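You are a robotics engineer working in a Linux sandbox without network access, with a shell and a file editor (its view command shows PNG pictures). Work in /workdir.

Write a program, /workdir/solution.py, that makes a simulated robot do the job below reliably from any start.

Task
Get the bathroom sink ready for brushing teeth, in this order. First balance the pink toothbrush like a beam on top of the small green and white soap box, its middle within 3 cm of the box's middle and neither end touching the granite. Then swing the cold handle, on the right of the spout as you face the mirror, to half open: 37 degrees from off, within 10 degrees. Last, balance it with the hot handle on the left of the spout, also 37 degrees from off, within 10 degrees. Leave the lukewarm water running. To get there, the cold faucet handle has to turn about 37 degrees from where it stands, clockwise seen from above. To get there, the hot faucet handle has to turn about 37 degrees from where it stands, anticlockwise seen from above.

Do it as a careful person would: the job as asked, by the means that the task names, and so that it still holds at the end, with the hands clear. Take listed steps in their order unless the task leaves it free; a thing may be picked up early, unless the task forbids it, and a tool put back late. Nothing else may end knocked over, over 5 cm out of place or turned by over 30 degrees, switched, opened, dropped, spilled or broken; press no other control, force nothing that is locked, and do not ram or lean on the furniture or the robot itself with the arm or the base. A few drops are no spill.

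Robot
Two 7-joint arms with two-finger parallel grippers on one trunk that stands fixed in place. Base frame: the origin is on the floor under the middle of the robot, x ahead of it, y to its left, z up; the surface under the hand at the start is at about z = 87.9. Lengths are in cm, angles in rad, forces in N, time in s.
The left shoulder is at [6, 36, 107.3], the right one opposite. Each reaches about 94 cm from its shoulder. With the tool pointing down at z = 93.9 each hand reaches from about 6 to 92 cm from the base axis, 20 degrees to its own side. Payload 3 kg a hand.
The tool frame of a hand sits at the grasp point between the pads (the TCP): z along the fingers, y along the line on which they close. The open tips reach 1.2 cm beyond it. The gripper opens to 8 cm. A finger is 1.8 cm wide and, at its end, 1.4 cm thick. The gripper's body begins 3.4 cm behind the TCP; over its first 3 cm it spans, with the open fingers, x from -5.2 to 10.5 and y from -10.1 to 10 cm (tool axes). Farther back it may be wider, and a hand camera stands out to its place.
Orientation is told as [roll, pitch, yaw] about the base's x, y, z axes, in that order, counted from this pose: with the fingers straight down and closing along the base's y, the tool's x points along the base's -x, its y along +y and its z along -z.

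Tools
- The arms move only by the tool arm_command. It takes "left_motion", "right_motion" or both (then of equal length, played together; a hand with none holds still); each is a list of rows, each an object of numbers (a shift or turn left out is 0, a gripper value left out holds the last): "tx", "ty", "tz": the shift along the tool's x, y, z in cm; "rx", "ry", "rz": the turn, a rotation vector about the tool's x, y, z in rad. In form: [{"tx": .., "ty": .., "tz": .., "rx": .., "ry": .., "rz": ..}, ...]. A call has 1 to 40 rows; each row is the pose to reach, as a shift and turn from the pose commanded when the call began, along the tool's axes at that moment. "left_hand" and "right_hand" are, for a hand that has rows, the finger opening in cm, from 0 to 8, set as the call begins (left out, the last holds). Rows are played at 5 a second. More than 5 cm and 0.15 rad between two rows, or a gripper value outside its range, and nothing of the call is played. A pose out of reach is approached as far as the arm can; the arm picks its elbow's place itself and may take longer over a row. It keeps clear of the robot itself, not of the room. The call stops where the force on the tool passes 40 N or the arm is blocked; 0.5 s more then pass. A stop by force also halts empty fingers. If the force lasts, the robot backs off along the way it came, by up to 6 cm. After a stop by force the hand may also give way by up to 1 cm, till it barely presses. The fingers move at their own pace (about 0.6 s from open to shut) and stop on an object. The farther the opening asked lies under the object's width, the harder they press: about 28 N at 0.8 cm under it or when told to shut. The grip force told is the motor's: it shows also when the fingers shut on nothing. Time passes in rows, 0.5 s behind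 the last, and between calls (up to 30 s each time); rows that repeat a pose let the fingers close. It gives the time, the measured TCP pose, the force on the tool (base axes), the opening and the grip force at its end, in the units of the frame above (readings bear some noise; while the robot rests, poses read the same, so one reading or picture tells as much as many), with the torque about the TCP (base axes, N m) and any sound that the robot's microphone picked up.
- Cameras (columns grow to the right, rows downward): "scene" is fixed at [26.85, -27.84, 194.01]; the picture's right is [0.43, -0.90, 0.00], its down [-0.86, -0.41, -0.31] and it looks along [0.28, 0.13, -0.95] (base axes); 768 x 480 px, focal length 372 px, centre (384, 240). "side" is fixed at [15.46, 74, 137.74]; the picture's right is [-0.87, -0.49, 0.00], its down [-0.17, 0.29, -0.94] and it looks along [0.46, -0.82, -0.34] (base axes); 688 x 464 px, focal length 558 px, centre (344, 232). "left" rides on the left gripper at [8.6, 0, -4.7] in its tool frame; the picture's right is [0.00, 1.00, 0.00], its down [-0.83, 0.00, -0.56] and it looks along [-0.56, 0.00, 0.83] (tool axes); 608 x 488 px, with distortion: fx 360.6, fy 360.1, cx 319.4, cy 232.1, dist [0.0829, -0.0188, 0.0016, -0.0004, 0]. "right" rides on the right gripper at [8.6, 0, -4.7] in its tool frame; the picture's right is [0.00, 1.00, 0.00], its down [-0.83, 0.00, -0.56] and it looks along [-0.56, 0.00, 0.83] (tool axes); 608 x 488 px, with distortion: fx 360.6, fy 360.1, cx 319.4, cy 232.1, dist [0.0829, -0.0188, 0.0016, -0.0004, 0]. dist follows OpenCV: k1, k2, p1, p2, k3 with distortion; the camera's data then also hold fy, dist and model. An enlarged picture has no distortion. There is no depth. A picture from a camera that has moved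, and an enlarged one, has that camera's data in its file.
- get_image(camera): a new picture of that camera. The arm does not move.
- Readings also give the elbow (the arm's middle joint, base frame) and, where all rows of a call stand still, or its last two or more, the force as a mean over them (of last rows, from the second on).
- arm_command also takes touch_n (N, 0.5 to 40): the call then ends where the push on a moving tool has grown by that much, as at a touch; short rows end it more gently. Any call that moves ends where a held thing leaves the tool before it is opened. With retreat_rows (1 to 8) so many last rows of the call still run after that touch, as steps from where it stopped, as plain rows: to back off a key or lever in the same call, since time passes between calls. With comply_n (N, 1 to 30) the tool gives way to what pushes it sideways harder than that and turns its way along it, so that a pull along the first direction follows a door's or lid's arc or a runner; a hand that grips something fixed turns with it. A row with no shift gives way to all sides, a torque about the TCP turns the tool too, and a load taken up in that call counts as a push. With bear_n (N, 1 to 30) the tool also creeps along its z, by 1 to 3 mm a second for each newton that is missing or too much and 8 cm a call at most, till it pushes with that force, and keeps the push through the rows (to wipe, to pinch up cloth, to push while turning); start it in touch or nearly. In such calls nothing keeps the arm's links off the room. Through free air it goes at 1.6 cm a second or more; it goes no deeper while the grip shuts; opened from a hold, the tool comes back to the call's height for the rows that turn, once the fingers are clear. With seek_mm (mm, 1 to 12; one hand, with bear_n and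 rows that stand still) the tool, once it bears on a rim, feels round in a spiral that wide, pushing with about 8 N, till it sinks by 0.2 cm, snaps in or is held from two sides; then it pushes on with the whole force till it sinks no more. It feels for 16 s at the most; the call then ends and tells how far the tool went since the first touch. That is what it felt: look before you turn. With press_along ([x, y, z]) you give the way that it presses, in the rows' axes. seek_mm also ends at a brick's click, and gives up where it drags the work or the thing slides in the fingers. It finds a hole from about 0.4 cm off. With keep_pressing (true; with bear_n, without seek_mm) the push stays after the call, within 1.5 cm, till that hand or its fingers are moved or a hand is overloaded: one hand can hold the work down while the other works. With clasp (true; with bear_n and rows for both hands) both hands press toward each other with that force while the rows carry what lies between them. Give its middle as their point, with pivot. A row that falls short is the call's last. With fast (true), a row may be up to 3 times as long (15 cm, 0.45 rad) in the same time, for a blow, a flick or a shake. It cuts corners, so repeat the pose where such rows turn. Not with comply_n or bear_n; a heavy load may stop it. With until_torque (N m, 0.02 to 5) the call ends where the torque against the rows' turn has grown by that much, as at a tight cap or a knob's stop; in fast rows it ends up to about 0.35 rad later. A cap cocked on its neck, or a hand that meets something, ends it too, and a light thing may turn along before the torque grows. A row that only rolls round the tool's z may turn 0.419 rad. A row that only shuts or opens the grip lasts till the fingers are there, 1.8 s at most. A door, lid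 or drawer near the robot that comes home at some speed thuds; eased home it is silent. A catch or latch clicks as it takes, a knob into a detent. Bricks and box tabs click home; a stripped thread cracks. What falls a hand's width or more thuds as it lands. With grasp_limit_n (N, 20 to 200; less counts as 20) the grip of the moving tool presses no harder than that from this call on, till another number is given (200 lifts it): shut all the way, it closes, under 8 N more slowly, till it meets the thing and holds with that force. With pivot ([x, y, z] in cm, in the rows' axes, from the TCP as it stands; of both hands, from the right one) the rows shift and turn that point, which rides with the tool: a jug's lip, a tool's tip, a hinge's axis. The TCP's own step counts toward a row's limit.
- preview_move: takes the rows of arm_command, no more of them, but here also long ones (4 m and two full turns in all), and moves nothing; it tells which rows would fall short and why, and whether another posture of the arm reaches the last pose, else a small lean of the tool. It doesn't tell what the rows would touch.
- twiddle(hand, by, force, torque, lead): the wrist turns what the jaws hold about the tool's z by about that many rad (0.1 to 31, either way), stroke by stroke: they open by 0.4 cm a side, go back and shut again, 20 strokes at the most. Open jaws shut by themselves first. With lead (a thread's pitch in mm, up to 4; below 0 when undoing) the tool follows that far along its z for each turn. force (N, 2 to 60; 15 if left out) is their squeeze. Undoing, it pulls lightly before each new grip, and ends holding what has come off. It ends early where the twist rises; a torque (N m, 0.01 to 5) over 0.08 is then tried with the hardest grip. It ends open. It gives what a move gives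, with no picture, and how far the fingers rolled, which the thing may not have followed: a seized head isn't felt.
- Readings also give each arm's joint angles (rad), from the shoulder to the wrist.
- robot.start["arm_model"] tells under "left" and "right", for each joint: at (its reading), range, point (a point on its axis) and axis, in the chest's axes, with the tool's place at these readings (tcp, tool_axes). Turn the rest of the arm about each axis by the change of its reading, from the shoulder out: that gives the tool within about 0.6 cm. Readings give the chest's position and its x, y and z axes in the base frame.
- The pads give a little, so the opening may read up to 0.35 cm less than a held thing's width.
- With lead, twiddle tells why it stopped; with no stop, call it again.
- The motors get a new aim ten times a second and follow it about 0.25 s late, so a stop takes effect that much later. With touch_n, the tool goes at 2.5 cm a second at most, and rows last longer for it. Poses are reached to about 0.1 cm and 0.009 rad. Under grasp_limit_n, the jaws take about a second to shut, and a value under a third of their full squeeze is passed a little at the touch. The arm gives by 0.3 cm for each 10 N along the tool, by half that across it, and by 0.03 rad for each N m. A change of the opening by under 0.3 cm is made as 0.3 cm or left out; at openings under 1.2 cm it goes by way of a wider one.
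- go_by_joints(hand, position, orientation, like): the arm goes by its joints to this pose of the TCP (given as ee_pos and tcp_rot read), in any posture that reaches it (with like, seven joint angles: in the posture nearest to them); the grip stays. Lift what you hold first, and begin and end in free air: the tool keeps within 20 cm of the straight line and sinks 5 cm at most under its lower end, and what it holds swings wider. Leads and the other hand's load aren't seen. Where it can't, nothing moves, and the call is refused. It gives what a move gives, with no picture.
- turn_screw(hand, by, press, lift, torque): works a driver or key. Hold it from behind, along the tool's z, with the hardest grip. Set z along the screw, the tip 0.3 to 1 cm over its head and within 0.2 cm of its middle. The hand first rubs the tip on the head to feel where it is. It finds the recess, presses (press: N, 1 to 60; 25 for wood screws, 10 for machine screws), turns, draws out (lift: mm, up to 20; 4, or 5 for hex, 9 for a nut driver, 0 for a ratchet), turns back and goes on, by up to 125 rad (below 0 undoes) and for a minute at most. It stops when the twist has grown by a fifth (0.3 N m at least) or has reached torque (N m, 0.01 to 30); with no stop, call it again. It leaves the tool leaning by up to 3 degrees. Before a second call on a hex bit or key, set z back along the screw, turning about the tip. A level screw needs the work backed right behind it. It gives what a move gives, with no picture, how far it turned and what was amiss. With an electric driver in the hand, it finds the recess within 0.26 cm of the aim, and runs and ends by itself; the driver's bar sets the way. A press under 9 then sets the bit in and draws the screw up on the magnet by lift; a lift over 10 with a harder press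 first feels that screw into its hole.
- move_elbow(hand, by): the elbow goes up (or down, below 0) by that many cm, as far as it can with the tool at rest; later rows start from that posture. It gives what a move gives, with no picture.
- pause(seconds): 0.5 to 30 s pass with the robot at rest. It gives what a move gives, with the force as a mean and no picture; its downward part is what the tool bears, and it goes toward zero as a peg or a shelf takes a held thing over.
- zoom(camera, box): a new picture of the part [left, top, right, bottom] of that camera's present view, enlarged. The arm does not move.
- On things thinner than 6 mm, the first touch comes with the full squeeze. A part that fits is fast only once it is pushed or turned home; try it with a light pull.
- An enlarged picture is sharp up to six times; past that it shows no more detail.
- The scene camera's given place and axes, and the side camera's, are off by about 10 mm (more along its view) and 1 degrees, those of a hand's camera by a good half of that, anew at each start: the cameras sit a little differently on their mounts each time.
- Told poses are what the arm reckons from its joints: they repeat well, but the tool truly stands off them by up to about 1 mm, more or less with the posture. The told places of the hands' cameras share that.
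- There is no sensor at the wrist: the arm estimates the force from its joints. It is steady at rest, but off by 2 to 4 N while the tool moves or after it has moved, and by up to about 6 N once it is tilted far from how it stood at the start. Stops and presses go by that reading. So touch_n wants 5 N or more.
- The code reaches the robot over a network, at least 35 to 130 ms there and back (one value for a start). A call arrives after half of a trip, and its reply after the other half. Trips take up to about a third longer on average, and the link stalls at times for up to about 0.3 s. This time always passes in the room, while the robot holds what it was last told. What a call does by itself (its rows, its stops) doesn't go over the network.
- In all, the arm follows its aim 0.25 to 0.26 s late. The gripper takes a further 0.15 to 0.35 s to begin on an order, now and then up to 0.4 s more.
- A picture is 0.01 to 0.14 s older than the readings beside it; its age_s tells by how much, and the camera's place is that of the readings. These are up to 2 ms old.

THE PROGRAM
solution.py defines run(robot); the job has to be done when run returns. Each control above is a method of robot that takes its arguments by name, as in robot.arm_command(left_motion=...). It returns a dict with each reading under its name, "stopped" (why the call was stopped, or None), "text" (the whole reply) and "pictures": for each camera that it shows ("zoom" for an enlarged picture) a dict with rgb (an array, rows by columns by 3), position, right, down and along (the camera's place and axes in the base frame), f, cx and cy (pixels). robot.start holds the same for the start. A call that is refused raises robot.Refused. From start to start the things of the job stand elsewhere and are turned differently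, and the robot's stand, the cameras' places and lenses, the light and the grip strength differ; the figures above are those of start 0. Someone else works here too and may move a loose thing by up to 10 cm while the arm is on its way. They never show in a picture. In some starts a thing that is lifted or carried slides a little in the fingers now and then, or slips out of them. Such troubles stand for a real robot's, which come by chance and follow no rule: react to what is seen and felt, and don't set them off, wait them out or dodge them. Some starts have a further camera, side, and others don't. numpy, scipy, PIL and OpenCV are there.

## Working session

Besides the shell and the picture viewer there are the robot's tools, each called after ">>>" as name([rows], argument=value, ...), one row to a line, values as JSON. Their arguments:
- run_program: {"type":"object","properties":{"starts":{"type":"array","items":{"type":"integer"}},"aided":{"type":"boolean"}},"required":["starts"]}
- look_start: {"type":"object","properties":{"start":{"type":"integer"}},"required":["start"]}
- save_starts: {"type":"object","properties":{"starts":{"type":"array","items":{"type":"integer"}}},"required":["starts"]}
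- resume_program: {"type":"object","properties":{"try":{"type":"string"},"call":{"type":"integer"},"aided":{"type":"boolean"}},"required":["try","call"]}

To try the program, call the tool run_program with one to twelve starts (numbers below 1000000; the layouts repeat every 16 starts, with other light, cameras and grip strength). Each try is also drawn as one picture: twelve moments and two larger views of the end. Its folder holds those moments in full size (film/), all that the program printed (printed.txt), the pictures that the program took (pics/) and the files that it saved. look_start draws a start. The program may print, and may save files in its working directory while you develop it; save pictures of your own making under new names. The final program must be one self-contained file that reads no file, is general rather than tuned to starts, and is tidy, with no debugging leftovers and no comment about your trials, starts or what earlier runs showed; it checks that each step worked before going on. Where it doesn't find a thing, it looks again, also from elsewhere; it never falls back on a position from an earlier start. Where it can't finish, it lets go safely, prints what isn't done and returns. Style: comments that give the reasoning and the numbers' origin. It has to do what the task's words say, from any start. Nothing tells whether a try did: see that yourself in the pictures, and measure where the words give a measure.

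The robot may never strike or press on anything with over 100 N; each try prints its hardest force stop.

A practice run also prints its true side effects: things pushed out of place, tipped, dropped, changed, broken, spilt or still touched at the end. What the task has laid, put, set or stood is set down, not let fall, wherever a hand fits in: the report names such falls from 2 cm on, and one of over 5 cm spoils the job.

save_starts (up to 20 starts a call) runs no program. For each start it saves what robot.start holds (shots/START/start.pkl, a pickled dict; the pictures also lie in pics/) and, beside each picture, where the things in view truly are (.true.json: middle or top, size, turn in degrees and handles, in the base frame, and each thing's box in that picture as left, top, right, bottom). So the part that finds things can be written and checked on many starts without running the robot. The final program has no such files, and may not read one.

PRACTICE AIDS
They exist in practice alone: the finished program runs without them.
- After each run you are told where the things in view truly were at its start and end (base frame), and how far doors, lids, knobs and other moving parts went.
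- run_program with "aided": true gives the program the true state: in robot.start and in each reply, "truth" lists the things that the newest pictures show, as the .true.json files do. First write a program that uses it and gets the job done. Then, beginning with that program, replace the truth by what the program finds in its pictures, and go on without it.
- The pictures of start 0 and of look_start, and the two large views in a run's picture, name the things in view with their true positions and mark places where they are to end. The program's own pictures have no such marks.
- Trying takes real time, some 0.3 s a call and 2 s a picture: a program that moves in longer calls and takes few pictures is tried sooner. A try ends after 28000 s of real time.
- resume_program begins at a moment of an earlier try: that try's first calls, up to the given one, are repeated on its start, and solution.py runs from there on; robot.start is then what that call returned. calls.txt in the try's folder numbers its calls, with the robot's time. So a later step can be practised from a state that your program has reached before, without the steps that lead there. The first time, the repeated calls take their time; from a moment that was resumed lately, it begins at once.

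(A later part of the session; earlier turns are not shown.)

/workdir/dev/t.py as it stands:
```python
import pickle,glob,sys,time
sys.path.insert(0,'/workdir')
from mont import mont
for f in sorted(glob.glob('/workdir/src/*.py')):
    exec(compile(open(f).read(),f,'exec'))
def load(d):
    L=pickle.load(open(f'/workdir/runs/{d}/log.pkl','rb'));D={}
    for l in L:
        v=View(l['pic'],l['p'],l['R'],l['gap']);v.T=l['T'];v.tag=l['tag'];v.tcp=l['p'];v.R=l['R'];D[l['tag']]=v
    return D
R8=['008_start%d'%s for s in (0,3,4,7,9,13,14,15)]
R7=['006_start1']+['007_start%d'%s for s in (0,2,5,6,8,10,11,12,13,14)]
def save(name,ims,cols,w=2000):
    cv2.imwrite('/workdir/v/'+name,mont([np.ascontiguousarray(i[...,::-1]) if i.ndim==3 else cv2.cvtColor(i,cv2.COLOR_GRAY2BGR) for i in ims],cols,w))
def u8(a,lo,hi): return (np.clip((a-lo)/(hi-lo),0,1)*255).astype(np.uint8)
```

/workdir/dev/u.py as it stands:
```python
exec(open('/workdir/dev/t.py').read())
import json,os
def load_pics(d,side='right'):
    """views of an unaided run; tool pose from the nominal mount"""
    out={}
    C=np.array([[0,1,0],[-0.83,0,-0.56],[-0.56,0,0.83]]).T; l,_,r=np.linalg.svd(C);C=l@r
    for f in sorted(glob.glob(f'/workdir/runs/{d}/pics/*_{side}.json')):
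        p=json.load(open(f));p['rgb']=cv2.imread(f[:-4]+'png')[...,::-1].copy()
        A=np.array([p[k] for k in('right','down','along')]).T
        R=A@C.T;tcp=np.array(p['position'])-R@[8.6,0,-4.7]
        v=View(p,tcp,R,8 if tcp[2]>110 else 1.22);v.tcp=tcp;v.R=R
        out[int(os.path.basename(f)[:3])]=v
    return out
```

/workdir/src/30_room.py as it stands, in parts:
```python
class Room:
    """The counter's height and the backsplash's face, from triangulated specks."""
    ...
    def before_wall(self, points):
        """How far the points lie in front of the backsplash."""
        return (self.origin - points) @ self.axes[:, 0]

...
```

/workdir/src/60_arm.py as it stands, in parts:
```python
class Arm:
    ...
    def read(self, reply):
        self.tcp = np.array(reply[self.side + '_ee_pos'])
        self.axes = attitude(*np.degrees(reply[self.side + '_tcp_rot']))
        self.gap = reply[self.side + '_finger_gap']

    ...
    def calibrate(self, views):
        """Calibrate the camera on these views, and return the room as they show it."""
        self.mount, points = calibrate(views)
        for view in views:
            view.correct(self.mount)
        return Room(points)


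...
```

>>> run_program(starts=[0,1,2,3,4,5,6,7])

```text
start 0: the program ran to its end; ended at 134 s after 96 calls; force stops 0; side effects: none; picture: runs/010_start0/film.png
truly, at the start (base frame, cm): pink toothbrush middle [45.1, -45.8, 88.6], turned 180.0 degrees; bar soap box middle [76.4, -39.8, 89.5], turned -61.0 degrees; cold faucet handle middle [77.7, 16.2, 94.4], turned to 0.0 degrees (shut 0.0, open 75.0); hot faucet handle middle [77.7, 28.9, 94.4], turned to 0.0 degrees (shut 0.0, open 75.0); orange washcloth middle [43.5, -17.3, 89.0], its own corners [[52.5, -7.1, 88.2], [50.9, -6.8, 88.7], [50.9, -6.5, 89.3], [52.6, -8.7, 89.7]], 27% lying open; bathroom spray trigger middle [64.4, 51.7, 108.7], turned to -0.0 degrees (shut 0.0, open 22.0); mini hair clip middle [60.0, -14.4, 88.4], turned -170.0 degrees; mini hair clip jaw middle [60.0, -14.0, 88.4], turned to -0.0 degrees (shut 0.0, open 55.0); tall plastic cup middle [71.5, -12.6, 96.3], turned -125.0 degrees; mini hair clip jaw middle [56.5, -9.3, 88.4], turned to -0.0 degrees (shut 0.0, open 55.0); mini hair clip middle [56.9, -9.4, 88.4], turned -110.0 degrees; blue soap pump middle [74.7, 7.1, 107.2], slid to -0.0 (shut 0.0, open 1.3); lilac soap pump middle [78.4, -2.1, 104.4], slid to -0.0 (shut 0.0, open 1.3); sink drain lift rod middle [80.9, 22.6, 95.1], slid to -0.0 (shut 0.0, open 2.4); bathroom spray middle [66.3, 55.0, 100.9], turned -30.0 degrees; blue soap bottle middle [75.2, 6.5, 96.1], turned -145.0 degrees
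truly, at the end (base frame, cm): pink toothbrush middle [74.8, -39.4, 91.8], turned 138.0 degrees; bar soap box middle [76.4, -39.8, 89.5], turned -61.0 degrees; cold faucet handle middle [77.1, 16.5, 94.4], turned to 36.4 degrees (shut 0.0, open 75.0); hot faucet handle middle [77.0, 28.6, 94.4], turned to 40.1 degrees (shut 0.0, open 75.0); orange washcloth middle [43.5, -17.3, 89.0], its own corners [[52.5, -7.1, 88.2], [50.9, -6.8, 88.7], [50.9, -6.5, 89.3], [52.6, -8.7, 89.7]], 27% lying open; bathroom spray trigger middle [64.4, 51.7, 108.7], turned to -0.0 degrees (shut 0.0, open 22.0); paper towel roll middle [63.4, -61.4, 102.3], turned 180.0 degrees; wipes tub lid middle [55.7, 62.7, 109.4], turned to -0.0 degrees (shut 0.0, open 120.0)
truly, parts that move: cold faucet handle turns from 0 (shut) to 75 (open) degrees: 0 at the start, 0 to 36.4 on the way, 36.4 at the end; hot faucet handle turns from 0 (shut) to 75 (open) degrees: 0 at the start, 0 to 40.1 on the way, 40.1 at the end; bathroom spray trigger turns from 0 (shut) to 22 (open) degrees: -0 at the start, -0 to -0 on the way, -0 at the end; mini hair clip jaw turns from 0 (shut) to 55 (open) degrees: -0 at the start, -0 to -0 on the way, -0 at the end; mini hair clip jaw turns from 0 (shut) to 55 (open) degrees: -0 at the start, -0 to -0 on the way, -0 at the end; blue soap pump slides from 0 (shut) to 13 (open) mm: -0 at the start, -0 to -0 on the way, -0 at the end; lilac soap pump slides from 0 (shut) to 13 (open) mm: -0 at the start, -0 to -0 on the way, -0 at the end; sink drain lift rod slides from 0 (shut) to 24 (open) mm: -0 at the start, -0 to -0 on the way, -0 at the end
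[10] find_brush Brush[ 45.11 -45.93  88.38] h-0.1 p-0.0
[10] find_box Box[ 76.32 -39.88  91.13] 300
[10] plan Grip-0.8 z[ 0.21  0.   -0.98] cam-1 Brush[ 74.8  -39.5   91.58] h-42.1 p-0.0 True
[12] pick Brush[ 45.12 -45.85  88.38] h-0.2 p-0.0
[13] box_match 0.99
[23] find_brush Brush[ 75.17 -39.96  91.58] h-41.2 p0.0
[23] find_box Box[ 76.12 -39.88  91.13] 300
[27] find_tap Tap[77.73 22.52 87.78] 0.0
[29] find_tap Tap[77.71 22.32 87.84] -0.1
[29] angle -2.00
[31] angle 37.50
[31] angle 5.50
[33] angle 40.00
[33] angle 37.50

start 1: the program ran to its end; ended at 162 s after 121 calls; force stops 0; side effects: none; picture: runs/010_start1/film.png
truly, at the start (base frame, cm): pink toothbrush middle [44.5, -35.9, 88.6], turned 180.0 degrees; bar soap box middle [58.9, -34.6, 89.5], turned 98.0 degrees; cold faucet handle middle [72.7, 21.2, 94.4], turned to 0.0 degrees (shut 0.0, open 75.0); hot faucet handle middle [72.7, 34.0, 94.4], turned to 0.0 degrees (shut 0.0, open 75.0); bathroom spray trigger middle [59.4, 56.7, 108.7], turned to -0.0 degrees (shut 0.0, open 22.0); lilac soap pump middle [73.4, 2.9, 104.4], slid to -0.0 (shut 0.0, open 1.3); tall plastic cup middle [66.5, -7.6, 96.3], turned -125.0 degrees; blue soap pump middle [69.8, 12.1, 107.2], slid to -0.0 (shut 0.0, open 1.3); glass spray trigger middle [71.2, 61.4, 111.5], turned to -0.0 degrees (shut 0.0, open 22.0); lilac soap bottle middle [74.0, 2.4, 94.7], turned -130.0 degrees; bathroom spray middle [61.3, 60.0, 100.9], turned -30.0 degrees; sink drain lift rod middle [75.9, 27.6, 95.1], slid to -0.0 (shut 0.0, open 2.4); blue soap bottle middle [70.2, 11.5, 96.1], turned -145.0 degrees; wipes tub middle [50.8, 67.7, 98.4], turned -80.0 degrees; glass spray middle [72.4, 65.0,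 102.3], turned -20.0 degrees; orange washcloth middle [38.5, -12.3, 89.0], its own corners [[47.5, -2.1, 88.2], [45.9, -1.8, 88.7], [45.9, -1.5, 89.3], [47.6, -3.7, 89.7]], 27% lying open
truly, at the end (base frame, cm): pink toothbrush middle [57.3, -34.6, 91.8], turned 179.0 degrees; bar soap box middle [58.9, -34.6, 89.5], turned 98.0 degrees; cold faucet handle middle [72.0, 21.5, 94.4], turned to 37.5 degrees (shut 0.0, open 75.0); hot faucet handle middle [72.1, 33.7, 94.4], turned to 36.0 degrees (shut 0.0, open 75.0); bathroom spray trigger middle [59.4, 56.7, 108.7], turned to -0.0 degrees (shut 0.0, open 22.0); orange washcloth middle [38.5, -12.3, 89.0], its own corners [[47.5, -2.1, 88.2], [45.9, -1.8, 88.7], [45.9, -1.5, 89.3], [47.6, -3.7, 89.7]], 27% lying open; wipes tub middle [50.8, 67.7, 98.4], turned -80.0 degrees; mini hair clip middle [55.0, -9.4, 88.4], turned -170.0 degrees; mini hair clip jaw middle [55.0, -9.0, 88.4], turned to -0.0 degrees (shut 0.0, open 55.0); bathroom spray middle [61.3, 60.0, 100.9], turned -30.0 degrees; mini hair clip jaw middle [51.5, -4.2, 88.4], turned to -0.0 degrees (shut 0.0, open 55.0); mini hair clip middle [51.9, -4.4, 88.4], turned -110.0 degrees
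truly, parts that move: cold faucet handle turns from 0 (shut) to 75 (open) degrees: 0 at the start, 0 to 37.5 on the way, 37.5 at the end; hot faucet handle turns from 0 (shut) to 75 (open) degrees: 0 at the start, 0 to 36 on the way, 36 at the end; bathroom spray trigger turns from 0 (shut) to 22 (open) degrees: -0 at the start, -0 to -0 on the way, -0 at the end; lilac soap pump slides from 0 (shut) to 13 (open) mm: -0 at the start, -0 to -0 on the way, -0 at the end; blue soap pump slides from 0 (shut) to 13 (open) mm: -0 at the start, -0 to -0 on the way, -0 at the end; glass spray trigger turns from 0 (shut) to 22 (open) degrees: -0 at the start, -0 to -0 on the way, -0 at the end; sink drain lift rod slides from 0 (shut) to 24 (open) mm: -0 at the start, -0 to -0 on the way, -0 at the end; mini hair clip jaw turns from 0 (shut) to 55 (open) degrees: -0 at the start, -0 to -0 on the way, -0 at the end
[10] find_brush Brush[ 44.48 -35.99  88.35] h-0.1 p0.0
[10] find_box Box[ 58.88 -34.57  91.1 ] 96
[10] plan Grip0.6 z[ 0.  0. -1.] cam-1 Brush[ 57.36 -34.57  91.55] h-0.1 p-0.0 True
[11] pick None
[21] find_brush Brush[ 38.33 -39.2   88.35] h-0.9 p0.0
[21] find_box Box[ 58.88 -34.57  91.1 ] 96
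[21] plan Grip-0.8 z[ 0.  0. -1.] cam-1 Brush[ 57.36 -34.57  91.55] h-0.9 p-0.0 True
[23] pick Brush[ 38.51 -39.19  88.35] h-1.0 p0.0
[24] box_match 0.97
[34] find_brush Brush[ 57.4  -34.72  91.55] h-1.4 p0.0
[34] find_box Box[ 58.88 -34.57  91.1 ] 96
[38] find_tap Tap[72.88 27.72 87.98] 0.1
[40] find_tap Tap[72.84 27.72 88.03] -0.0
[40] angle 2.00
[42] angle 38.50
[42] angle 3.00
[44] angle 36.00
[44] angle 38.50

start 2: the program ran to its end; ended at 131 s after 95 calls; force stops 0; side effects: none; picture: runs/010_start2/film.png
truly, at the start (base frame, cm): pink toothbrush middle [44.6, -37.9, 88.6], turned 180.0 degrees; bar soap box middle [66.7, -36.9, 89.5], turned -70.0 degrees; cold faucet handle middle [72.7, 11.2, 94.4], turned to 0.0 degrees (shut 0.0, open 75.0); hot faucet handle middle [72.7, 24.0, 94.4], turned to 0.0 degrees (shut 0.0, open 75.0); lilac soap pump middle [73.4, -7.1, 104.4], slid to -0.0 (shut 0.0, open 1.3); tall plastic cup middle [66.5, -17.6, 96.3], turned -125.0 degrees; blue soap pump middle [69.7, 2.1, 107.2], slid to -0.0 (shut 0.0, open 1.3); mini hair clip jaw middle [55.0, -19.0, 88.4], turned to -0.0 degrees (shut 0.0, open 55.0); mini hair clip middle [55.0, -19.4, 88.4], turned -170.0 degrees; mini hair clip middle [51.9, -14.4, 88.4], turned -110.0 degrees; lilac soap bottle middle [74.0, -7.6, 94.7], turned -130.0 degrees; mini hair clip jaw middle [51.5, -14.2, 88.4], turned to -0.0 degrees (shut 0.0, open 55.0); blue soap bottle middle [70.2, 1.5, 96.1], turned -145.0 degrees; sink drain lift rod middle [75.9, 17.6, 95.1], slid to -0.0 (shut 0.0, open 2.4); orange washcloth middle [38.5, -22.3, 89.0], its own corners [[47.5, -12.1, 88.2], [45.9, -11.8, 88.7], [45.9, -11.5, 89.3], [47.6, -13.7,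 89.7]], 27% lying open; glass spray trigger middle [71.1, 51.4, 111.5], turned to -0.0 degrees (shut 0.0, open 22.0)
truly, at the end (base frame, cm): pink toothbrush middle [65.5, -37.3, 91.8], turned 180.0 degrees; bar soap box middle [66.7, -36.9, 89.5], turned -70.0 degrees; cold faucet handle middle [72.0, 11.5, 94.4], turned to 39.1 degrees (shut 0.0, open 75.0); hot faucet handle middle [72.0, 23.7, 94.4], turned to 38.1 degrees (shut 0.0, open 75.0); orange washcloth middle [38.5, -22.3, 89.0], its own corners [[47.5, -12.1, 88.2], [45.9, -11.8, 88.7], [45.9, -11.5, 89.3], [47.6, -13.7, 89.7]], 27% lying open; bathroom spray trigger middle [59.4, 46.7, 108.7], turned to -0.0 degrees (shut 0.0, open 22.0); wipes tub lid middle [50.7, 57.7, 109.4], turned to -0.0 degrees (shut 0.0, open 120.0); blue soap pump middle [69.7, 2.1, 107.2], slid to -0.0 (shut 0.0, open 1.3); mini hair clip middle [55.0, -19.4, 88.4], turned -170.0 degrees; mini hair clip jaw middle [55.0, -19.0, 88.4], turned to -0.0 degrees (shut 0.0, open 55.0); mini hair clip jaw middle [51.5, -14.2, 88.4], turned to -0.0 degrees (shut 0.0, open 55.0); mini hair clip middle [51.9, -14.4, 88.4], turned -110.0 degrees; tall plastic cup middle [66.5, -17.6, 96.3], turned -125.0 degrees
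truly, parts that move: cold faucet handle turns from 0 (shut) to 75 (open) degrees: 0 at the start, 0 to 39.1 on the way, 39.1 at the end; hot faucet handle turns from 0 (shut) to 75 (open) degrees: 0 at the start, 0 to 38.1 on the way, 38.1 at the end; lilac soap pump slides from 0 (shut) to 13 (open) mm: -0 at the start, -0 to -0 on the way, -0 at the end; blue soap pump slides from 0 (shut) to 13 (open) mm: -0 at the start, -0 to -0 on the way, -0 at the end; mini hair clip jaw turns from 0 (shut) to 55 (open) degrees: -0 at the start, -0 to -0 on the way, -0 at the end; mini hair clip jaw turns from 0 (shut) to 55 (open) degrees: -0 at the start, -0 to -0 on the way, -0 at the end; sink drain lift rod slides from 0 (shut) to 24 (open) mm: -0 at the start, -0 to -0 on the way, -0 at the end; glass spray trigger turns from 0 (shut) to 22 (open) degrees: -0 at the start, -0 to -0 on the way, -0 at the end
[10] find_brush Brush[ 44.66 -37.99  88.49] h-0.1 p-0.0
[10] find_box Box[ 66.69 -36.92  91.24] 294
[10] plan Grip0.6 z[-0.17  0.   -0.98] cam-1 Brush[ 65.55 -37.3   91.69] h-0.1 p-0.0 True
[12] pick Brush[ 44.64 -37.94  88.49] h-0.0 p-0.0
[13] box_match 0.98
[23] find_brush Brush[ 65.76 -37.39  91.69] h-0.3 p-0.0
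[23] find_box Box[ 66.69 -36.92  91.24] 294
[27] find_tap Tap[72.73 17.5  87.83] -0.3
[29] find_tap Tap[72.68 17.6  87.82] -0.1
[29] angle 2.00
[31] angle 40.00
[31] angle 3.00
[33] angle 38.00
[33] angle 40.00

start 3: the program ran to its end; ended at 86 s after 66 calls; force stops 0; side effects: none; picture: runs/010_start3/film.png
truly, at the start (base frame, cm): pink toothbrush middle [41.7, -46.4, 88.6], turned 180.0 degrees; bar soap box middle [74.3, -40.7, 89.5], turned -30.0 degrees; cold faucet handle middle [77.7, 16.2, 94.4], turned to 0.0 degrees (shut 0.0, open 75.0); hot faucet handle middle [77.7, 28.9, 94.4], turned to 0.0 degrees (shut 0.0, open 75.0); blue soap pump middle [74.7, 7.1, 107.2], slid to -0.0 (shut 0.0, open 1.3); tall plastic cup middle [71.5, -12.6, 96.3], turned -125.0 degrees; orange washcloth middle [43.5, -17.3, 89.0], its own corners [[52.5, -7.1, 88.2], [50.9, -6.8, 88.7], [50.9, -6.5, 89.3], [52.6, -8.7, 89.7]], 27% lying open; mini hair clip jaw middle [56.5, -9.3, 88.4], turned to -0.0 degrees (shut 0.0, open 55.0); mini hair clip middle [56.9, -9.4, 88.4], turned -110.0 degrees; mini hair clip jaw middle [60.0, -14.0, 88.4], turned to -0.0 degrees (shut 0.0, open 55.0); mini hair clip middle [60.0, -14.4, 88.4], turned -170.0 degrees; lilac soap pump middle [78.4, -2.1, 104.4], slid to -0.0 (shut 0.0, open 1.3); sink drain lift rod middle [80.9, 22.6, 95.1], slid to -0.0 (shut 0.0, open 2.4); blue soap bottle middle [75.2, 6.5, 96.1], turned -145.0 degrees; wipes tub lid middle [55.7, 62.7, 109.4], turned to -0.0 degrees (shut 0.0, open 120.0); bathroom spray middle [66.3, 55.0, 100.9], turned -30.0 degrees
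truly, at the end (base frame, cm): pink toothbrush middle [73.1, -39.7, 91.8], turned 144.0 degrees; bar soap box middle [74.3, -40.7, 89.5], turned -30.0 degrees; cold faucet handle middle [77.7, 16.2, 94.4], turned to 0.0 degrees (shut 0.0, open 75.0); hot faucet handle middle [77.7, 28.9, 94.4], turned to 0.0 degrees (shut 0.0, open 75.0); orange washcloth middle [43.5, -17.3, 89.0], its own corners [[52.5, -7.1, 88.2], [50.9, -6.8, 88.7], [50.9, -6.5, 89.3], [52.6, -8.7, 89.7]], 27% lying open; bathroom spray trigger middle [64.4, 51.7, 108.7], turned to -0.0 degrees (shut 0.0, open 22.0); wipes tub lid middle [55.7, 62.7, 109.4], turned to -0.0 degrees (shut 0.0, open 120.0)
truly, parts that move: cold faucet handle turns from 0 (shut) to 75 (open) degrees: 0 at the start, 0 to 0 on the way, 0 at the end; hot faucet handle turns from 0 (shut) to 75 (open) degrees: 0 at the start, 0 to 0 on the way, 0 at the end; blue soap pump slides from 0 (shut) to 13 (open) mm: -0 at the start, -0 to -0 on the way, -0 at the end; mini hair clip jaw turns from 0 (shut) to 55 (open) degrees: -0 at the start, -0 to -0 on the way, -0 at the end; mini hair clip jaw turns from 0 (shut) to 55 (open) degrees: -0 at the start, -0 to -0 on the way, -0 at the end; lilac soap pump slides from 0 (shut) to 13 (open) mm: -0 at the start, -0 to -0 on the way, -0 at the end; sink drain lift rod slides from 0 (shut) to 24 (open) mm: -0 at the start, -0 to -0 on the way, -0 at the end; wipes tub lid turns from 0 (shut) to 120 (open) degrees: -0 at the start, -0 to -0 on the way, -0 at the end
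[10] find_brush Brush[ 41.57 -46.36  88.36] h-0.1 p-0.0
[10] find_box Box[ 74.21 -40.69  91.11] 330
[10] plan Grip-0.8 z[ 0.21  0.   -0.98] cam-1 Brush[ 73.07 -39.93  91.56] h-36.1 p-0.0 True
[12] pick Brush[ 41.65 -46.41  88.36] h-0.1 p-0.0
[13] box_match 0.99
[23] find_brush Brush[ 73.53 -40.09  91.56] h-35.6 p0.0
[23] find_box Box[ 74.21 -40.69  91.11] 330
Not done: half opening the cold lever, half opening the hot lever (the backsplash was not found).

start 4: the program ran to its end; ended at 176 s after 123 calls; force stops 0; side effects: none; picture: runs/010_start4/film.png
truly, at the start (base frame, cm): pink toothbrush middle [42.8, -34.6, 88.6], turned 180.0 degrees; bar soap box middle [62.4, -35.5, 89.5], turned -172.0 degrees; cold faucet handle middle [77.7, 16.2, 94.4], turned to 0.0 degrees (shut 0.0, open 75.0); hot faucet handle middle [77.7, 28.9, 94.4], turned to 0.0 degrees (shut 0.0, open 75.0); bathroom spray trigger middle [64.4, 51.7, 108.7], turned to -0.0 degrees (shut 0.0, open 22.0); mini hair clip jaw middle [56.5, -9.3, 88.4], turned to -0.0 degrees (shut 0.0, open 55.0); orange washcloth middle [43.5, -17.3, 89.0], its own corners [[52.5, -7.1, 88.2], [50.9, -6.8, 88.7], [50.9, -6.5, 89.3], [52.6, -8.7, 89.7]], 27% lying open; mini hair clip middle [56.9, -9.4, 88.4], turned -110.0 degrees; mini hair clip jaw middle [60.0, -14.0, 88.4], turned to -0.0 degrees (shut 0.0, open 55.0); mini hair clip middle [60.0, -14.4, 88.4], turned -170.0 degrees; tall plastic cup middle [71.5, -12.6, 96.3], turned -125.0 degrees; lilac soap pump middle [78.4, -2.1, 104.4], slid to -0.0 (shut 0.0, open 1.3); blue soap pump middle [74.7, 7.1, 107.2], slid to -0.0 (shut 0.0, open 1.3); bathroom spray middle [66.3, 55.0, 100.9], turned -30.0 degrees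; wipes tub middle [55.8, 62.7, 98.4], turned -80.0 degrees; lilac soap bottle middle [79.0, -2.6, 94.7], turned -130.0 degrees
truly, at the end (base frame, cm): pink toothbrush middle [61.0, -35.1, 91.8], turned 174.0 degrees; bar soap box middle [62.4, -35.5, 89.5], turned -172.0 degrees; cold faucet handle middle [77.1, 16.4, 94.4], turned to 34.6 degrees (shut 0.0, open 75.0); hot faucet handle middle [77.1, 28.7, 94.4], turned to 34.6 degrees (shut 0.0, open 75.0); bathroom spray trigger middle [64.4, 51.7, 108.7], turned to -0.0 degrees (shut 0.0, open 22.0); wipes tub lid middle [55.7, 62.7, 109.4], turned to -0.0 degrees (shut 0.0, open 120.0); orange washcloth middle [43.5, -17.3, 89.0], its own corners [[52.5, -7.1, 88.2], [50.9, -6.8, 88.7], [50.9, -6.5, 89.3], [52.6, -8.7, 89.7]], 27% lying open; wipes tub middle [55.8, 62.7, 98.4], turned -80.0 degrees
truly, parts that move: cold faucet handle turns from 0 (shut) to 75 (open) degrees: 0 at the start, 0 to 34.6 on the way, 34.6 at the end; hot faucet handle turns from 0 (shut) to 75 (open) degrees: 0 at the start, 0 to 34.6 on the way, 34.6 at the end; bathroom spray trigger turns from 0 (shut) to 22 (open) degrees: -0 at the start, -0 to -0 on the way, -0 at the end; mini hair clip jaw turns from 0 (shut) to 55 (open) degrees: -0 at the start, -0 to -0 on the way, -0 at the end; mini hair clip jaw turns from 0 (shut) to 55 (open) degrees: -0 at the start, -0 to -0 on the way, -0 at the end; lilac soap pump slides from 0 (shut) to 13 (open) mm: -0 at the start, -0 to -0 on the way, -0 at the end; blue soap pump slides from 0 (shut) to 13 (open) mm: -0 at the start, -0 to -0 on the way, -0 at the end; glass spray trigger turns from 0 (shut) to 22 (open) degrees: -0 at the start, -0 to -0 on the way, -0 at the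 end
[10] find_brush Brush[ 42.87 -34.8   88.28] h-0.2 p-0.0
[10] find_box Box[ 62.37 -35.66  91.03] 186
[10] plan Grip-0.8 z[-0.17  0.   -0.98] cam-1 Brush[ 61.23 -35.66  91.48] h-0.2 p-0.0 True
[11] pick None
[21] find_brush Brush[ 45.43 -42.99  88.28] h-7.1 p-0.0
[21] find_box Box[ 62.37 -35.66  91.03] 186
[21] plan Grip-0.8 z[-0.17  0.   -0.98] cam-1 Brush[ 61.23 -35.28  91.48] h-7.1 p-0.0 True
[23] pick Brush[ 45.55 -42.95  88.28] h-7.4 p-0.0
[24] box_match 0.92
[34] find_brush Brush[ 61.08 -35.26  91.48] h-6.7 p0.0
[34] find_box Box[ 62.37 -35.66  91.03] 186
[38] find_tap Tap[77.87 22.47 87.98] -0.0
[40] find_tap Tap[77.88 22.62 87.99] -0.1
[40] angle 1.50
[42] angle 35.00
[42] angle 3.00
[44] angle 35.00
[44] angle 35.00

start 5: the program ran to its end; ended at 130 s after 95 calls; force stops 0; side effects: none; picture: runs/010_start5/film.png
truly, at the start (base frame, cm): pink toothbrush middle [40.4, -43.3, 88.6], turned 180.0 degrees; bar soap box middle [65.6, -51.2, 89.5], turned 171.0 degrees; cold faucet handle middle [67.7, 6.2, 94.4], turned to 0.0 degrees (shut 0.0, open 75.0); hot faucet handle middle [67.7, 19.0, 94.4], turned to 0.0 degrees (shut 0.0, open 75.0); lilac soap pump middle [68.4, -12.1, 104.4], slid to -0.0 (shut 0.0, open 1.3); tall plastic cup middle [61.5, -22.6, 96.3], turned -125.0 degrees; blue soap pump middle [64.7, -2.9, 107.2], slid to -0.0 (shut 0.0, open 1.3); sink drain lift rod middle [70.9, 12.6, 95.1], slid to -0.0 (shut 0.0, open 2.4); lilac soap bottle middle [69.0, -12.6, 94.7], turned -130.0 degrees; bathroom spray trigger middle [54.4, 41.8, 108.7], turned to -0.0 degrees (shut 0.0, open 22.0); blue soap bottle middle [65.2, -3.5, 96.1], turned -145.0 degrees; bathroom spray middle [56.3, 45.0, 100.9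], turned -30.0 degrees; glass spray middle [67.4, 50.0, 102.3], turned -20.0 degrees; orange washcloth middle [33.5, -27.3, 89.0], its own corners [[42.5, -17.1, 88.2], [40.9, -16.8, 88.7], [40.9, -16.5, 89.3], [42.6, -18.7, 89.7]], 27% lying open; wipes tub middle [45.8, 52.7, 98.4], turned -80.0 degrees
truly, at the end (base frame, cm): pink toothbrush middle [64.0, -50.8, 91.8], turned 144.0 degrees; bar soap box middle [65.6, -51.2, 89.5], turned 171.0 degrees; cold faucet handle middle [67.0, 6.5, 94.4], turned to 36.6 degrees (shut 0.0, open 75.0); hot faucet handle middle [67.1, 18.7, 94.4], turned to 33.9 degrees (shut 0.0, open 75.0); bathroom spray trigger middle [54.4, 41.8, 108.7], turned to -0.0 degrees (shut 0.0, open 22.0); orange washcloth middle [33.5, -27.3, 89.0], its own corners [[42.5, -17.1, 88.2], [40.9, -16.8, 88.7], [40.9, -16.5, 89.3], [42.6, -18.7, 89.7]], 27% lying open; blue soap pump middle [64.7, -2.9, 107.2], slid to -0.0 (shut 0.0, open 1.3); tall plastic cup middle [61.5, -22.6, 96.3], turned -125.0 degrees; mini hair clip middle [50.0, -24.4, 88.4], turned -170.0 degrees; mini hair clip jaw middle [50.0, -24.0, 88.4], turned to -0.0 degrees (shut 0.0, open 55.0); mini hair clip jaw middle [46.5, -19.2, 88.4], turned to -0.0 degrees (shut 0.0, open 55.0); mini hair clip middle [46.8, -19.4, 88.4], turned -110.0 degrees; bathroom spray middle [56.3, 45.0, 100.9], turned -30.0 degrees; wipes tub middle [45.8, 52.7, 98.4], turned -80.0 degrees
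truly, parts that move: cold faucet handle turns from 0 (shut) to 75 (open) degrees: 0 at the start, 0 to 36.6 on the way, 36.6 at the end; hot faucet handle turns from 0 (shut) to 75 (open) degrees: 0 at the start, 0 to 33.9 on the way, 33.9 at the end; lilac soap pump slides from 0 (shut) to 13 (open) mm: -0 at the start, -0 to -0 on the way, -0 at the end; blue soap pump slides from 0 (shut) to 13 (open) mm: -0 at the start, -0 to -0 on the way, -0 at the end; sink drain lift rod slides from 0 (shut) to 24 (open) mm: -0 at the start, -0 to -0 on the way, -0 at the end; bathroom spray trigger turns from 0 (shut) to 22 (open) degrees: -0 at the start, -0 to -0 on the way, -0 at the end; mini hair clip jaw turns from 0 (shut) to 55 (open) degrees: -0 at the start, -0 to -0 on the way, -0 at the end; mini hair clip jaw turns from 0 (shut) to 55 (open) degrees: -0 at the start, -0 to -0 on the way, -0 at the end
[10] find_brush Brush[ 40.35 -43.39  88.38] h-0.0 p0.0
[10] find_box Box[ 65.55 -51.23  91.13] 174
[10] plan Grip-0.8 z[ 0.  0. -1.] cam-1 Brush[ 64.03 -50.85  91.58] h-36.0 p-0.0 True
[12] pick Brush[ 40.42 -43.35  88.38] h-0.1 p0.0
[13] box_match 0.94
[23] find_brush Brush[ 64.32 -51.08  91.58] h-36.1 p0.0
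[23] find_box Box[ 65.75 -51.23  91.13] 174
[27] find_tap Tap[67.87 12.85 88.02] -0.1
[29] find_tap Tap[67.85 12.7  87.97] -0.2
[29] angle 2.00
[31] angle 37.00
[31] angle 3.00
[33] angle 34.00
[33] angle 37.50

start 6: the program ran to its end; ended at 136 s after 95 calls; force stops 0; side effects: none; picture: runs/010_start6/film.png
truly, at the start (base frame, cm): pink toothbrush middle [33.1, -46.9, 88.6], turned 180.0 degrees; bar soap box middle [64.6, -41.7, 89.5], turned -60.0 degrees; cold faucet handle middle [67.7, 16.2, 94.4], turned to 0.0 degrees (shut 0.0, open 75.0); hot faucet handle middle [67.7, 29.0, 94.4], turned to 0.0 degrees (shut 0.0, open 75.0); lilac soap pump middle [68.4, -2.1, 104.4], slid to -0.0 (shut 0.0, open 1.3); blue soap pump middle [64.7, 7.1, 107.2], slid to -0.0 (shut 0.0, open 1.3); tall plastic cup middle [61.5, -12.6, 96.3], turned -125.0 degrees; sink drain lift rod middle [70.9, 22.6, 95.1], slid to -0.0 (shut 0.0, open 2.4); mini hair clip jaw middle [50.0, -14.0, 88.4], turned to -0.0 degrees (shut 0.0, open 55.0); mini hair clip middle [50.0, -14.4, 88.4], turned -170.0 degrees; lilac soap bottle middle [69.0, -2.6, 94.7], turned -130.0 degrees; mini hair clip middle [46.9, -9.4, 88.4], turned -110.0 degrees; mini hair clip jaw middle [46.5, -9.2, 88.4], turned to -0.0 degrees (shut 0.0, open 55.0); blue soap bottle middle [65.2, 6.5, 96.1], turned -145.0 degrees; bathroom spray middle [56.3, 55.0, 100.9], turned -30.0 degrees; orange washcloth middle [33.5, -17.3, 89.0], its own corners [[42.5, -7.1, 88.2], [40.9, -6.8, 88.7], [40.9, -6.5, 89.3], [42.6, -8.7, 89.7]], 27% lying open
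truly, at the end (base frame, cm): pink toothbrush middle [63.0, -41.3, 91.8], turned 156.0 degrees; bar soap box middle [64.6, -41.7, 89.5], turned -60.0 degrees; cold faucet handle middle [67.0, 16.5, 94.4], turned to 36.6 degrees (shut 0.0, open 75.0); hot faucet handle middle [67.0, 28.7, 94.4], turned to 37.5 degrees (shut 0.0, open 75.0); bathroom spray trigger middle [54.4, 51.8, 108.7], turned to -0.0 degrees (shut 0.0, open 22.0); orange washcloth middle [33.5, -17.3, 89.0], its own corners [[42.5, -7.1, 88.2], [40.9, -6.8, 88.7], [40.9, -6.5, 89.3], [42.6, -8.7, 89.7]], 27% lying open; wipes tub lid middle [45.7, 62.7, 109.4], turned to -0.0 degrees (shut 0.0, open 120.0); blue soap pump middle [64.7, 7.1, 107.2], slid to -0.0 (shut 0.0, open 1.3); tall plastic cup middle [61.5, -12.6, 96.3], turned -125.0 degrees; mini hair clip middle [50.0, -14.4, 88.4], turned -170.0 degrees; mini hair clip jaw middle [50.0, -14.0, 88.4], turned to -0.0 degrees (shut 0.0, open 55.0); mini hair clip jaw middle [46.5, -9.2, 88.4], turned to -0.0 degrees (shut 0.0, open 55.0); mini hair clip middle [46.9, -9.4, 88.4], turned -110.0 degrees; glass spray trigger middle [66.2, 56.4, 111.5], turned to -0.0 degrees (shut 0.0, open 22.0); bathroom spray middle [56.3, 55.0, 100.9], turned -30.0 degrees; wipes tub middle [45.8, 62.7, 98.4], turned -80.0 degrees
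truly, parts that move: cold faucet handle turns from 0 (shut) to 75 (open) degrees: 0 at the start, 0 to 36.6 on the way, 36.6 at the end; hot faucet handle turns from 0 (shut) to 75 (open) degrees: 0 at the start, 0 to 37.5 on the way, 37.5 at the end; lilac soap pump slides from 0 (shut) to 13 (open) mm: -0 at the start, -0 to -0 on the way, -0 at the end; blue soap pump slides from 0 (shut) to 13 (open) mm: -0 at the start, -0 to -0 on the way, -0 at the end; sink drain lift rod slides from 0 (shut) to 24 (open) mm: -0 at the start, -0 to -0 on the way, -0 at the end; mini hair clip jaw turns from 0 (shut) to 55 (open) degrees: -0 at the start, -0 to -0 on the way, -0 at the end; mini hair clip jaw turns from 0 (shut) to 55 (open) degrees: -0 at the start, -0 to -0 on the way, -0 at the end; wipes tub lid turns from 0 (shut) to 120 (open) degrees: -0 at the start, -0 to -0 on the way, -0 at the end
[10] find_brush Brush[ 33.01 -46.86  88.4 ] h-0.2 p0.0
[10] find_box Box[ 64.45 -41.68  91.15] 300
[10] plan Grip-0.8 z[-0.17  0.   -0.98] cam-1 Brush[ 62.93 -41.3   91.6 ] h-24.2 p-0.0 True
[12] pick Brush[ 33.07 -46.89  88.4 ] h-0.2 p0.0
[13] box_match 0.97
[23] find_brush Brush[ 63.39 -41.52  91.6 ] h-23.8 p0.0
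[23] find_box Box[ 64.45 -41.68  91.15] 300
[27] find_tap Tap[67.75 22.82 88.04] -0.1
[29] find_tap Tap[67.75 22.72 88.03] -0.0
[29] angle 2.50
[31] angle 38.00
[31] angle 4.50
[33] angle 37.00
[33] angle 38.00

start 7: the program ran to its end; ended at 168 s after 122 calls; force stops 0; side effects: none; picture: runs/010_start7/film.png
truly, at the start (base frame, cm): pink toothbrush middle [34.5, -48.0, 88.6], turned 180.0 degrees; bar soap box middle [62.3, -37.5, 89.5], turned 46.0 degrees; cold faucet handle middle [67.7, 16.2, 94.4], turned to 0.0 degrees (shut 0.0, open 75.0); hot faucet handle middle [67.7, 29.0, 94.4], turned to 0.0 degrees (shut 0.0, open 75.0); lilac soap pump middle [68.4, -2.1, 104.4], slid to -0.0 (shut 0.0, open 1.3); tall plastic cup middle [61.5, -12.6, 96.3], turned -125.0 degrees; blue soap pump middle [64.7, 7.1, 107.2], slid to -0.0 (shut 0.0, open 1.3); sink drain lift rod middle [70.9, 22.6, 95.1], slid to -0.0 (shut 0.0, open 2.4); lilac soap bottle middle [69.0, -2.6, 94.7], turned -130.0 degrees; bathroom spray trigger middle [54.4, 51.8, 108.7], turned to -0.0 degrees (shut 0.0, open 22.0); blue soap bottle middle [65.2, 6.5, 96.1], turned -145.0 degrees; glass spray trigger middle [66.2, 56.4, 111.5], turned to -0.0 degrees (shut 0.0, open 22.0); bathroom spray middle [56.3, 55.0, 100.9], turned -30.0 degrees; glass spray middle [67.4, 60.0, 102.3], turned -20.0 degrees; orange washcloth middle [33.5, -17.3, 89.0], its own corners [[42.5, -7.1, 88.2], [40.9, -6.8, 88.7], [40.9, -6.5, 89.3], [42.6, -8.7, 89.7]], 27% lying open; wipes tub middle [45.8, 62.7, 98.4], turned -80.0 degrees
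truly, at the end (base frame, cm): pink toothbrush middle [61.2, -37.2, 91.8], turned 179.0 degrees; bar soap box middle [62.3, -37.5, 89.5], turned 46.0 degrees; cold faucet handle middle [67.1, 16.4, 94.4], turned to 33.8 degrees (shut 0.0, open 75.0); hot faucet handle middle [67.1, 28.7, 94.4], turned to 35.8 degrees (shut 0.0, open 75.0); bathroom spray trigger middle [54.4, 51.8, 108.7], turned to -0.0 degrees (shut 0.0, open 22.0); orange washcloth middle [33.5, -17.3, 89.0], its own corners [[42.5, -7.1, 88.2], [40.9, -6.8, 88.7], [40.9, -6.5, 89.3], [42.6, -8.7, 89.7]], 27% lying open; blue soap pump middle [64.7, 7.1, 107.2], slid to -0.0 (shut 0.0, open 1.3); mini hair clip middle [50.0, -14.4, 88.4], turned -170.0 degrees; tall plastic cup middle [61.5, -12.6, 96.3], turned -125.0 degrees; mini hair clip jaw middle [50.0, -14.0, 88.4], turned to -0.0 degrees (shut 0.0, open 55.0); mini hair clip jaw middle [46.5, -9.2, 88.4], turned to -0.0 degrees (shut 0.0, open 55.0); mini hair clip middle [46.9, -9.4, 88.4], turned -110.0 degrees; paper towel roll middle [53.4, -61.4, 102.3], turned 180.0 degrees; glass spray trigger middle [66.2, 56.4, 111.5], turned to -0.0 degrees (shut 0.0, open 22.0); bathroom spray middle [56.3, 55.0, 100.9], turned -30.0 degrees
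truly, parts that move: cold faucet handle turns from 0 (shut) to 75 (open) degrees: 0 at the start, 0 to 33.8 on the way, 33.8 at the end; hot faucet handle turns from 0 (shut) to 75 (open) degrees: 0 at the start, 0 to 35.8 on the way, 35.8 at the end; lilac soap pump slides from 0 (shut) to 13 (open) mm: -0 at the start, -0 to -0 on the way, -0 at the end; blue soap pump slides from 0 (shut) to 13 (open) mm: -0 at the start, -0 to -0 on the way, -0 at the end; sink drain lift rod slides from 0 (shut) to 24 (open) mm: -0 at the start, -0 to -0 on the way, -0 at the end; bathroom spray trigger turns from 0 (shut) to 22 (open) degrees: -0 at the start, -0 to -0 on the way, -0 at the end; glass spray trigger turns from 0 (shut) to 22 (open) degrees: -0 at the start, -0 to -0 on the way, -0 at the end; mini hair clip jaw turns from 0 (shut) to 55 (open) degrees: -0 at the start, -0 to -0 on the way, -0 at the end
[10] find_brush Brush[ 34.5  -47.98  88.39] h-0.5 p0.0
[10] find_box Box[ 62.3  -37.5   91.14] 48
[10] plan Grip-0.8 z[-0.17  0.   -0.98] cam-1 Brush[ 61.16 -37.12  91.59] h-0.5 p-0.0 True
[11] pick None
[21] find_brush Brush[ 38.42 -51.43  88.39] h-0.2 p0.0
[21] find_box Box[ 62.3  -37.5   91.14] 48
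[21] plan Grip0.6 z[ 0.21  0.   -0.98] cam-1 Brush[ 61.16 -37.12  91.59] h-0.2 p-0.0 True
[23] pick Brush[ 38.58 -51.47  88.39] h0.0 p0.0
[24] box_match 0.93
[34] find_brush Brush[ 61.6  -37.18  91.59] h-0.8 p0.0
[34] find_box Box[ 62.3  -37.5   91.14] 48
[38] find_tap Tap[68.01 22.64 87.85] -0.0
[40] find_tap Tap[68.01 22.54 87.84] -0.1
[40] angle 1.50
[42] angle 34.50
[42] angle 2.50
[44] angle 35.00
[44] angle 35.00
```

```bash
cd /workdir; cat > dev/t12.py <<'EOF'
exec(open('/workdir/dev/u.py').read())
for s in range(8):
    D=load('010_start%d'%s)
    L=[v for k,v in D.items() if k[0]=='l']
    for n in (3,4,6):
        if n>len(L): continue
        m,pts=calibrate(L[:n])
        try:
            room=Room(pts);h=pts[:,2]-room.counter
            print(s,n,len(pts),room.origin.round(2),round(room.yaw,2),'face pts',((abs(room.before_wall(pts))<0.3)&(abs(h-5.2)<4)).sum(),m.round(3))
        except Unfinished as e: print(s,n,len(pts),e)
    if s==3: save('a.png',[v.rgb for v in L],3,1800)
EOF
python3 dev/t12.py
```

```text
0 3 711 [83.13  0.   87.32] -0.1 face pts 15 [-0.552 -0.667 -0.056  0.     0.001 -0.001]
0 4 1349 [82.89  0.   87.78] 0.02 face pts 37 [-0.704 -0.566 -0.033 -0.003  0.004 -0.002]
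0 6 2452 [82.83  0.   87.83] -0.08 face pts 168 [-0.571 -0.524 -0.06  -0.002  0.001 -0.002]
1 3 936 [78.67  0.   87.12] 0.47 face pts 50 [ 0.506 -0.544 -0.034 -0.001 -0.007  0.008]
1 4 1950 [78.06  0.   87.98] 0.07 face pts 119 [ 0.526 -0.147 -0.11  -0.003 -0.007  0.008]
1 6 3144 [77.97  0.   88.03] -0.04 face pts 295 [ 0.546 -0.127 -0.103 -0.003 -0.007  0.008]
2 3 725 [77.81  0.   87.87] -0.3 face pts 49 [ 2.170e-01  6.300e-02 -1.351e+00  2.000e-03  1.000e-03  6.000e-03]
2 4 1494 [77.8   0.   87.83] -0.26 face pts 90 [ 1.890e-01  8.000e-03 -1.325e+00  2.000e-03  1.000e-03  6.000e-03]
2 6 2877 [77.8   0.   87.82] -0.11 face pts 286 [ 0.258 -0.032 -1.297  0.002  0.     0.004]
3 3 759 the backsplash was not found
4 3 1013 [82.98  0.   87.84] -0.13 face pts 33 [ 0.307  0.241  0.245  0.009 -0.003 -0.003]
4 4 1769 [83.01  0.   87.98] -0.04 face pts 87 [ 0.359  0.344  0.212  0.009 -0.004 -0.002]
4 6 2970 [82.99  0.   87.99] -0.09 face pts 248 [ 0.295  0.378  0.219  0.01  -0.003 -0.001]
5 3 794 [73.1   0.   87.51] -0.25 face pts 52 [ 0.61  -0.159 -0.075 -0.009  0.001  0.005]
5 4 1868 [72.99  0.   88.02] -0.12 face pts 127 [ 0.619  0.029 -0.097 -0.011  0.001  0.005]
5 6 3527 [72.97  0.   87.97] -0.15 face pts 345 [ 0.81   0.042 -0.105 -0.01  -0.003  0.003]
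6 3 897 [72.85  0.   88.23] -0.08 face pts 81 [-0.501  0.364 -0.533  0.006  0.001  0.002]
6 4 2094 [72.88  0.   88.04] -0.05 face pts 180 [-0.519  0.272 -0.513  0.006  0.001  0.001]
6 6 3685 [72.9   0.   88.03] 0.0 face pts 436 [-0.406  0.165 -0.52   0.004 -0.001  0.001]
7 3 860 [73.22  0.   87.52] -0.1 face pts 63 [-0.29   0.222  0.66   0.    -0.004  0.01 ]
7 4 2068 [73.16  0.   87.85] -0.01 face pts 161 [-0.326  0.351  0.632 -0.001 -0.003  0.01 ]
7 6 3628 [73.12  0.   87.84] -0.09 face pts 389 [-0.302  0.525  0.622  0.003 -0.004  0.008]
```

View /workdir/v/a.png

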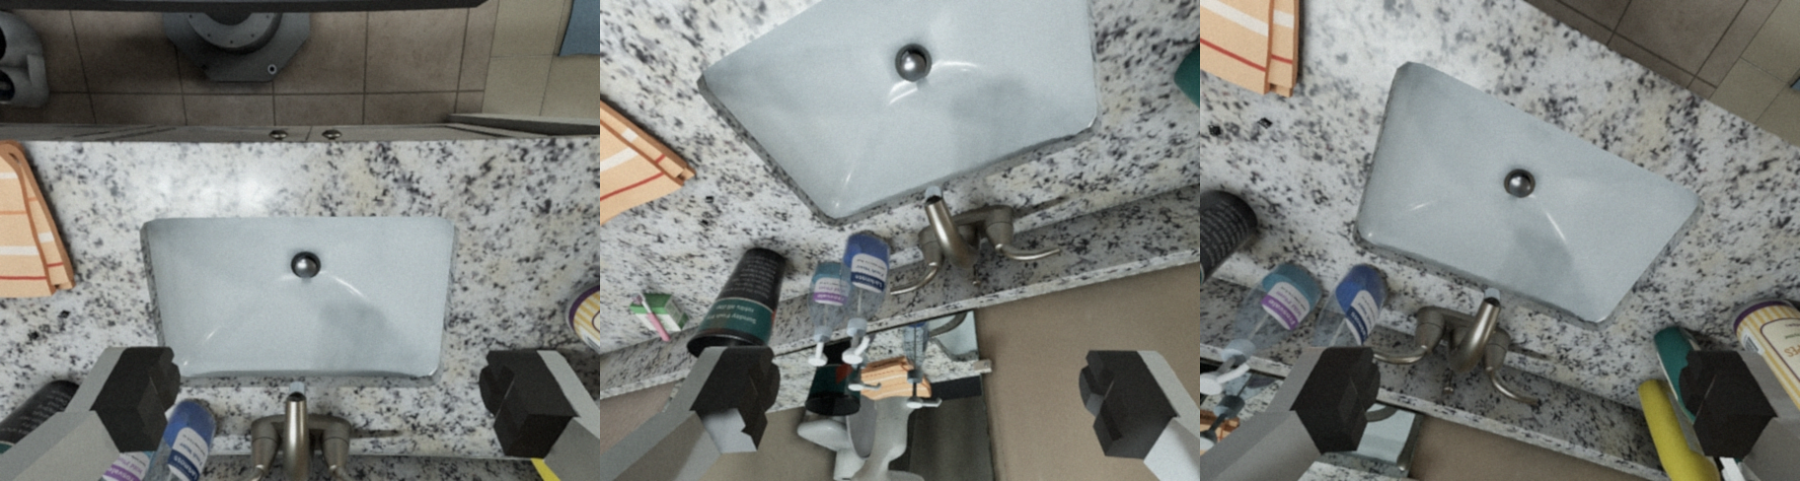

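```bash
cd /workdir; cat > dev/t13.py <<'EOF'
exec(open('/workdir/dev/u.py').read())
for s in range(8):
    D=load('010_start%d'%s)
    L=[v for k,v in D.items() if k[0]=='r']
    for n in (8,10):
        t=time.time();m,pts=calibrate(L[:n]);t=time.time()-t
        room=Room(pts);h=pts[:,2]-room.counter
        print(s,n,len(pts),room.origin.round(2),round(room.yaw,2),'face pts',((abs(room.before_wall(pts))<0.3)&(abs(h-5.2)<4)).sum(),(abs(h-5.2)<4).sum(),m.round(3),round(t,1))
EOF
python3 dev/t13.py
```

```text
0 8 12458 [82.92  0.   87.93] -0.04 face pts 314 524 [ 0.112  0.582 -0.323  0.004  0.004  0.005] 1.8
0 10 18513 [82.97  0.   87.94] -0.11 face pts 677 934 [ 0.12   0.581 -0.318  0.003  0.004  0.005] 2.4
1 8 12038 [77.88  0.   87.9 ] 0.02 face pts 370 524 [ 0.662  0.25   0.964 -0.002  0.004 -0.002] 1.8
1 10 20084 [77.88  0.   87.89] -0.05 face pts 1009 1250 [ 0.639  0.24   0.969 -0.002  0.004 -0.002] 2.6
2 8 11617 [77.89  0.   88.04] 0.07 face pts 238 381 [ 0.656  0.334  1.044  0.005  0.004 -0.006] 1.7
2 10 19705 [77.91  0.   87.97] -0.03 face pts 657 930 [ 0.606  0.271  1.046  0.004  0.005 -0.006] 2.4
3 8 9955 [82.81  0.   87.91] 0.04 face pts 172 286 [-0.428  0.299 -0.575 -0.01   0.002  0.001] 1.6
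3 10 15726 [82.82  0.   87.93] -0.02 face pts 439 605 [-0.417  0.319 -0.579 -0.009  0.002  0.001] 2.4
4 8 10840 [83.17  0.   87.83] -0.31 face pts 241 361 [-0.137 -0.164 -0.752  0.001 -0.005  0.   ] 1.7
4 10 16854 [83.11  0.   87.89] -0.32 face pts 629 784 [-0.107 -0.144 -0.74   0.001 -0.006  0.   ] 2.2
5 8 12769 [72.95  0.   87.93] -0.04 face pts 438 650 [-0.199  0.362  0.516 -0.019  0.001 -0.007] 1.8
5 10 21508 [72.86  0.   87.92] 0.01 face pts 978 1304 [-0.198  0.338  0.521 -0.019  0.001 -0.007] 2.5
6 8 12929 [72.85  0.   87.95] 0.02 face pts 367 551 [-0.007 -0.163 -0.068  0.001 -0.003 -0.005] 1.8
6 10 21943 [72.83  0.   87.93] 0.01 face pts 925 1234 [-0.011 -0.183 -0.08   0.002 -0.002 -0.004] 2.7
7 8 10555 [72.9   0.   87.94] 0.07 face pts 259 448 [ 0.37   0.263 -0.247  0.009 -0.002 -0.002] 1.7
7 10 17662 [72.91  0.   87.95] 0.0 face pts 566 894 [ 0.366  0.285 -0.249  0.01  -0.002 -0.002] 2.6
```

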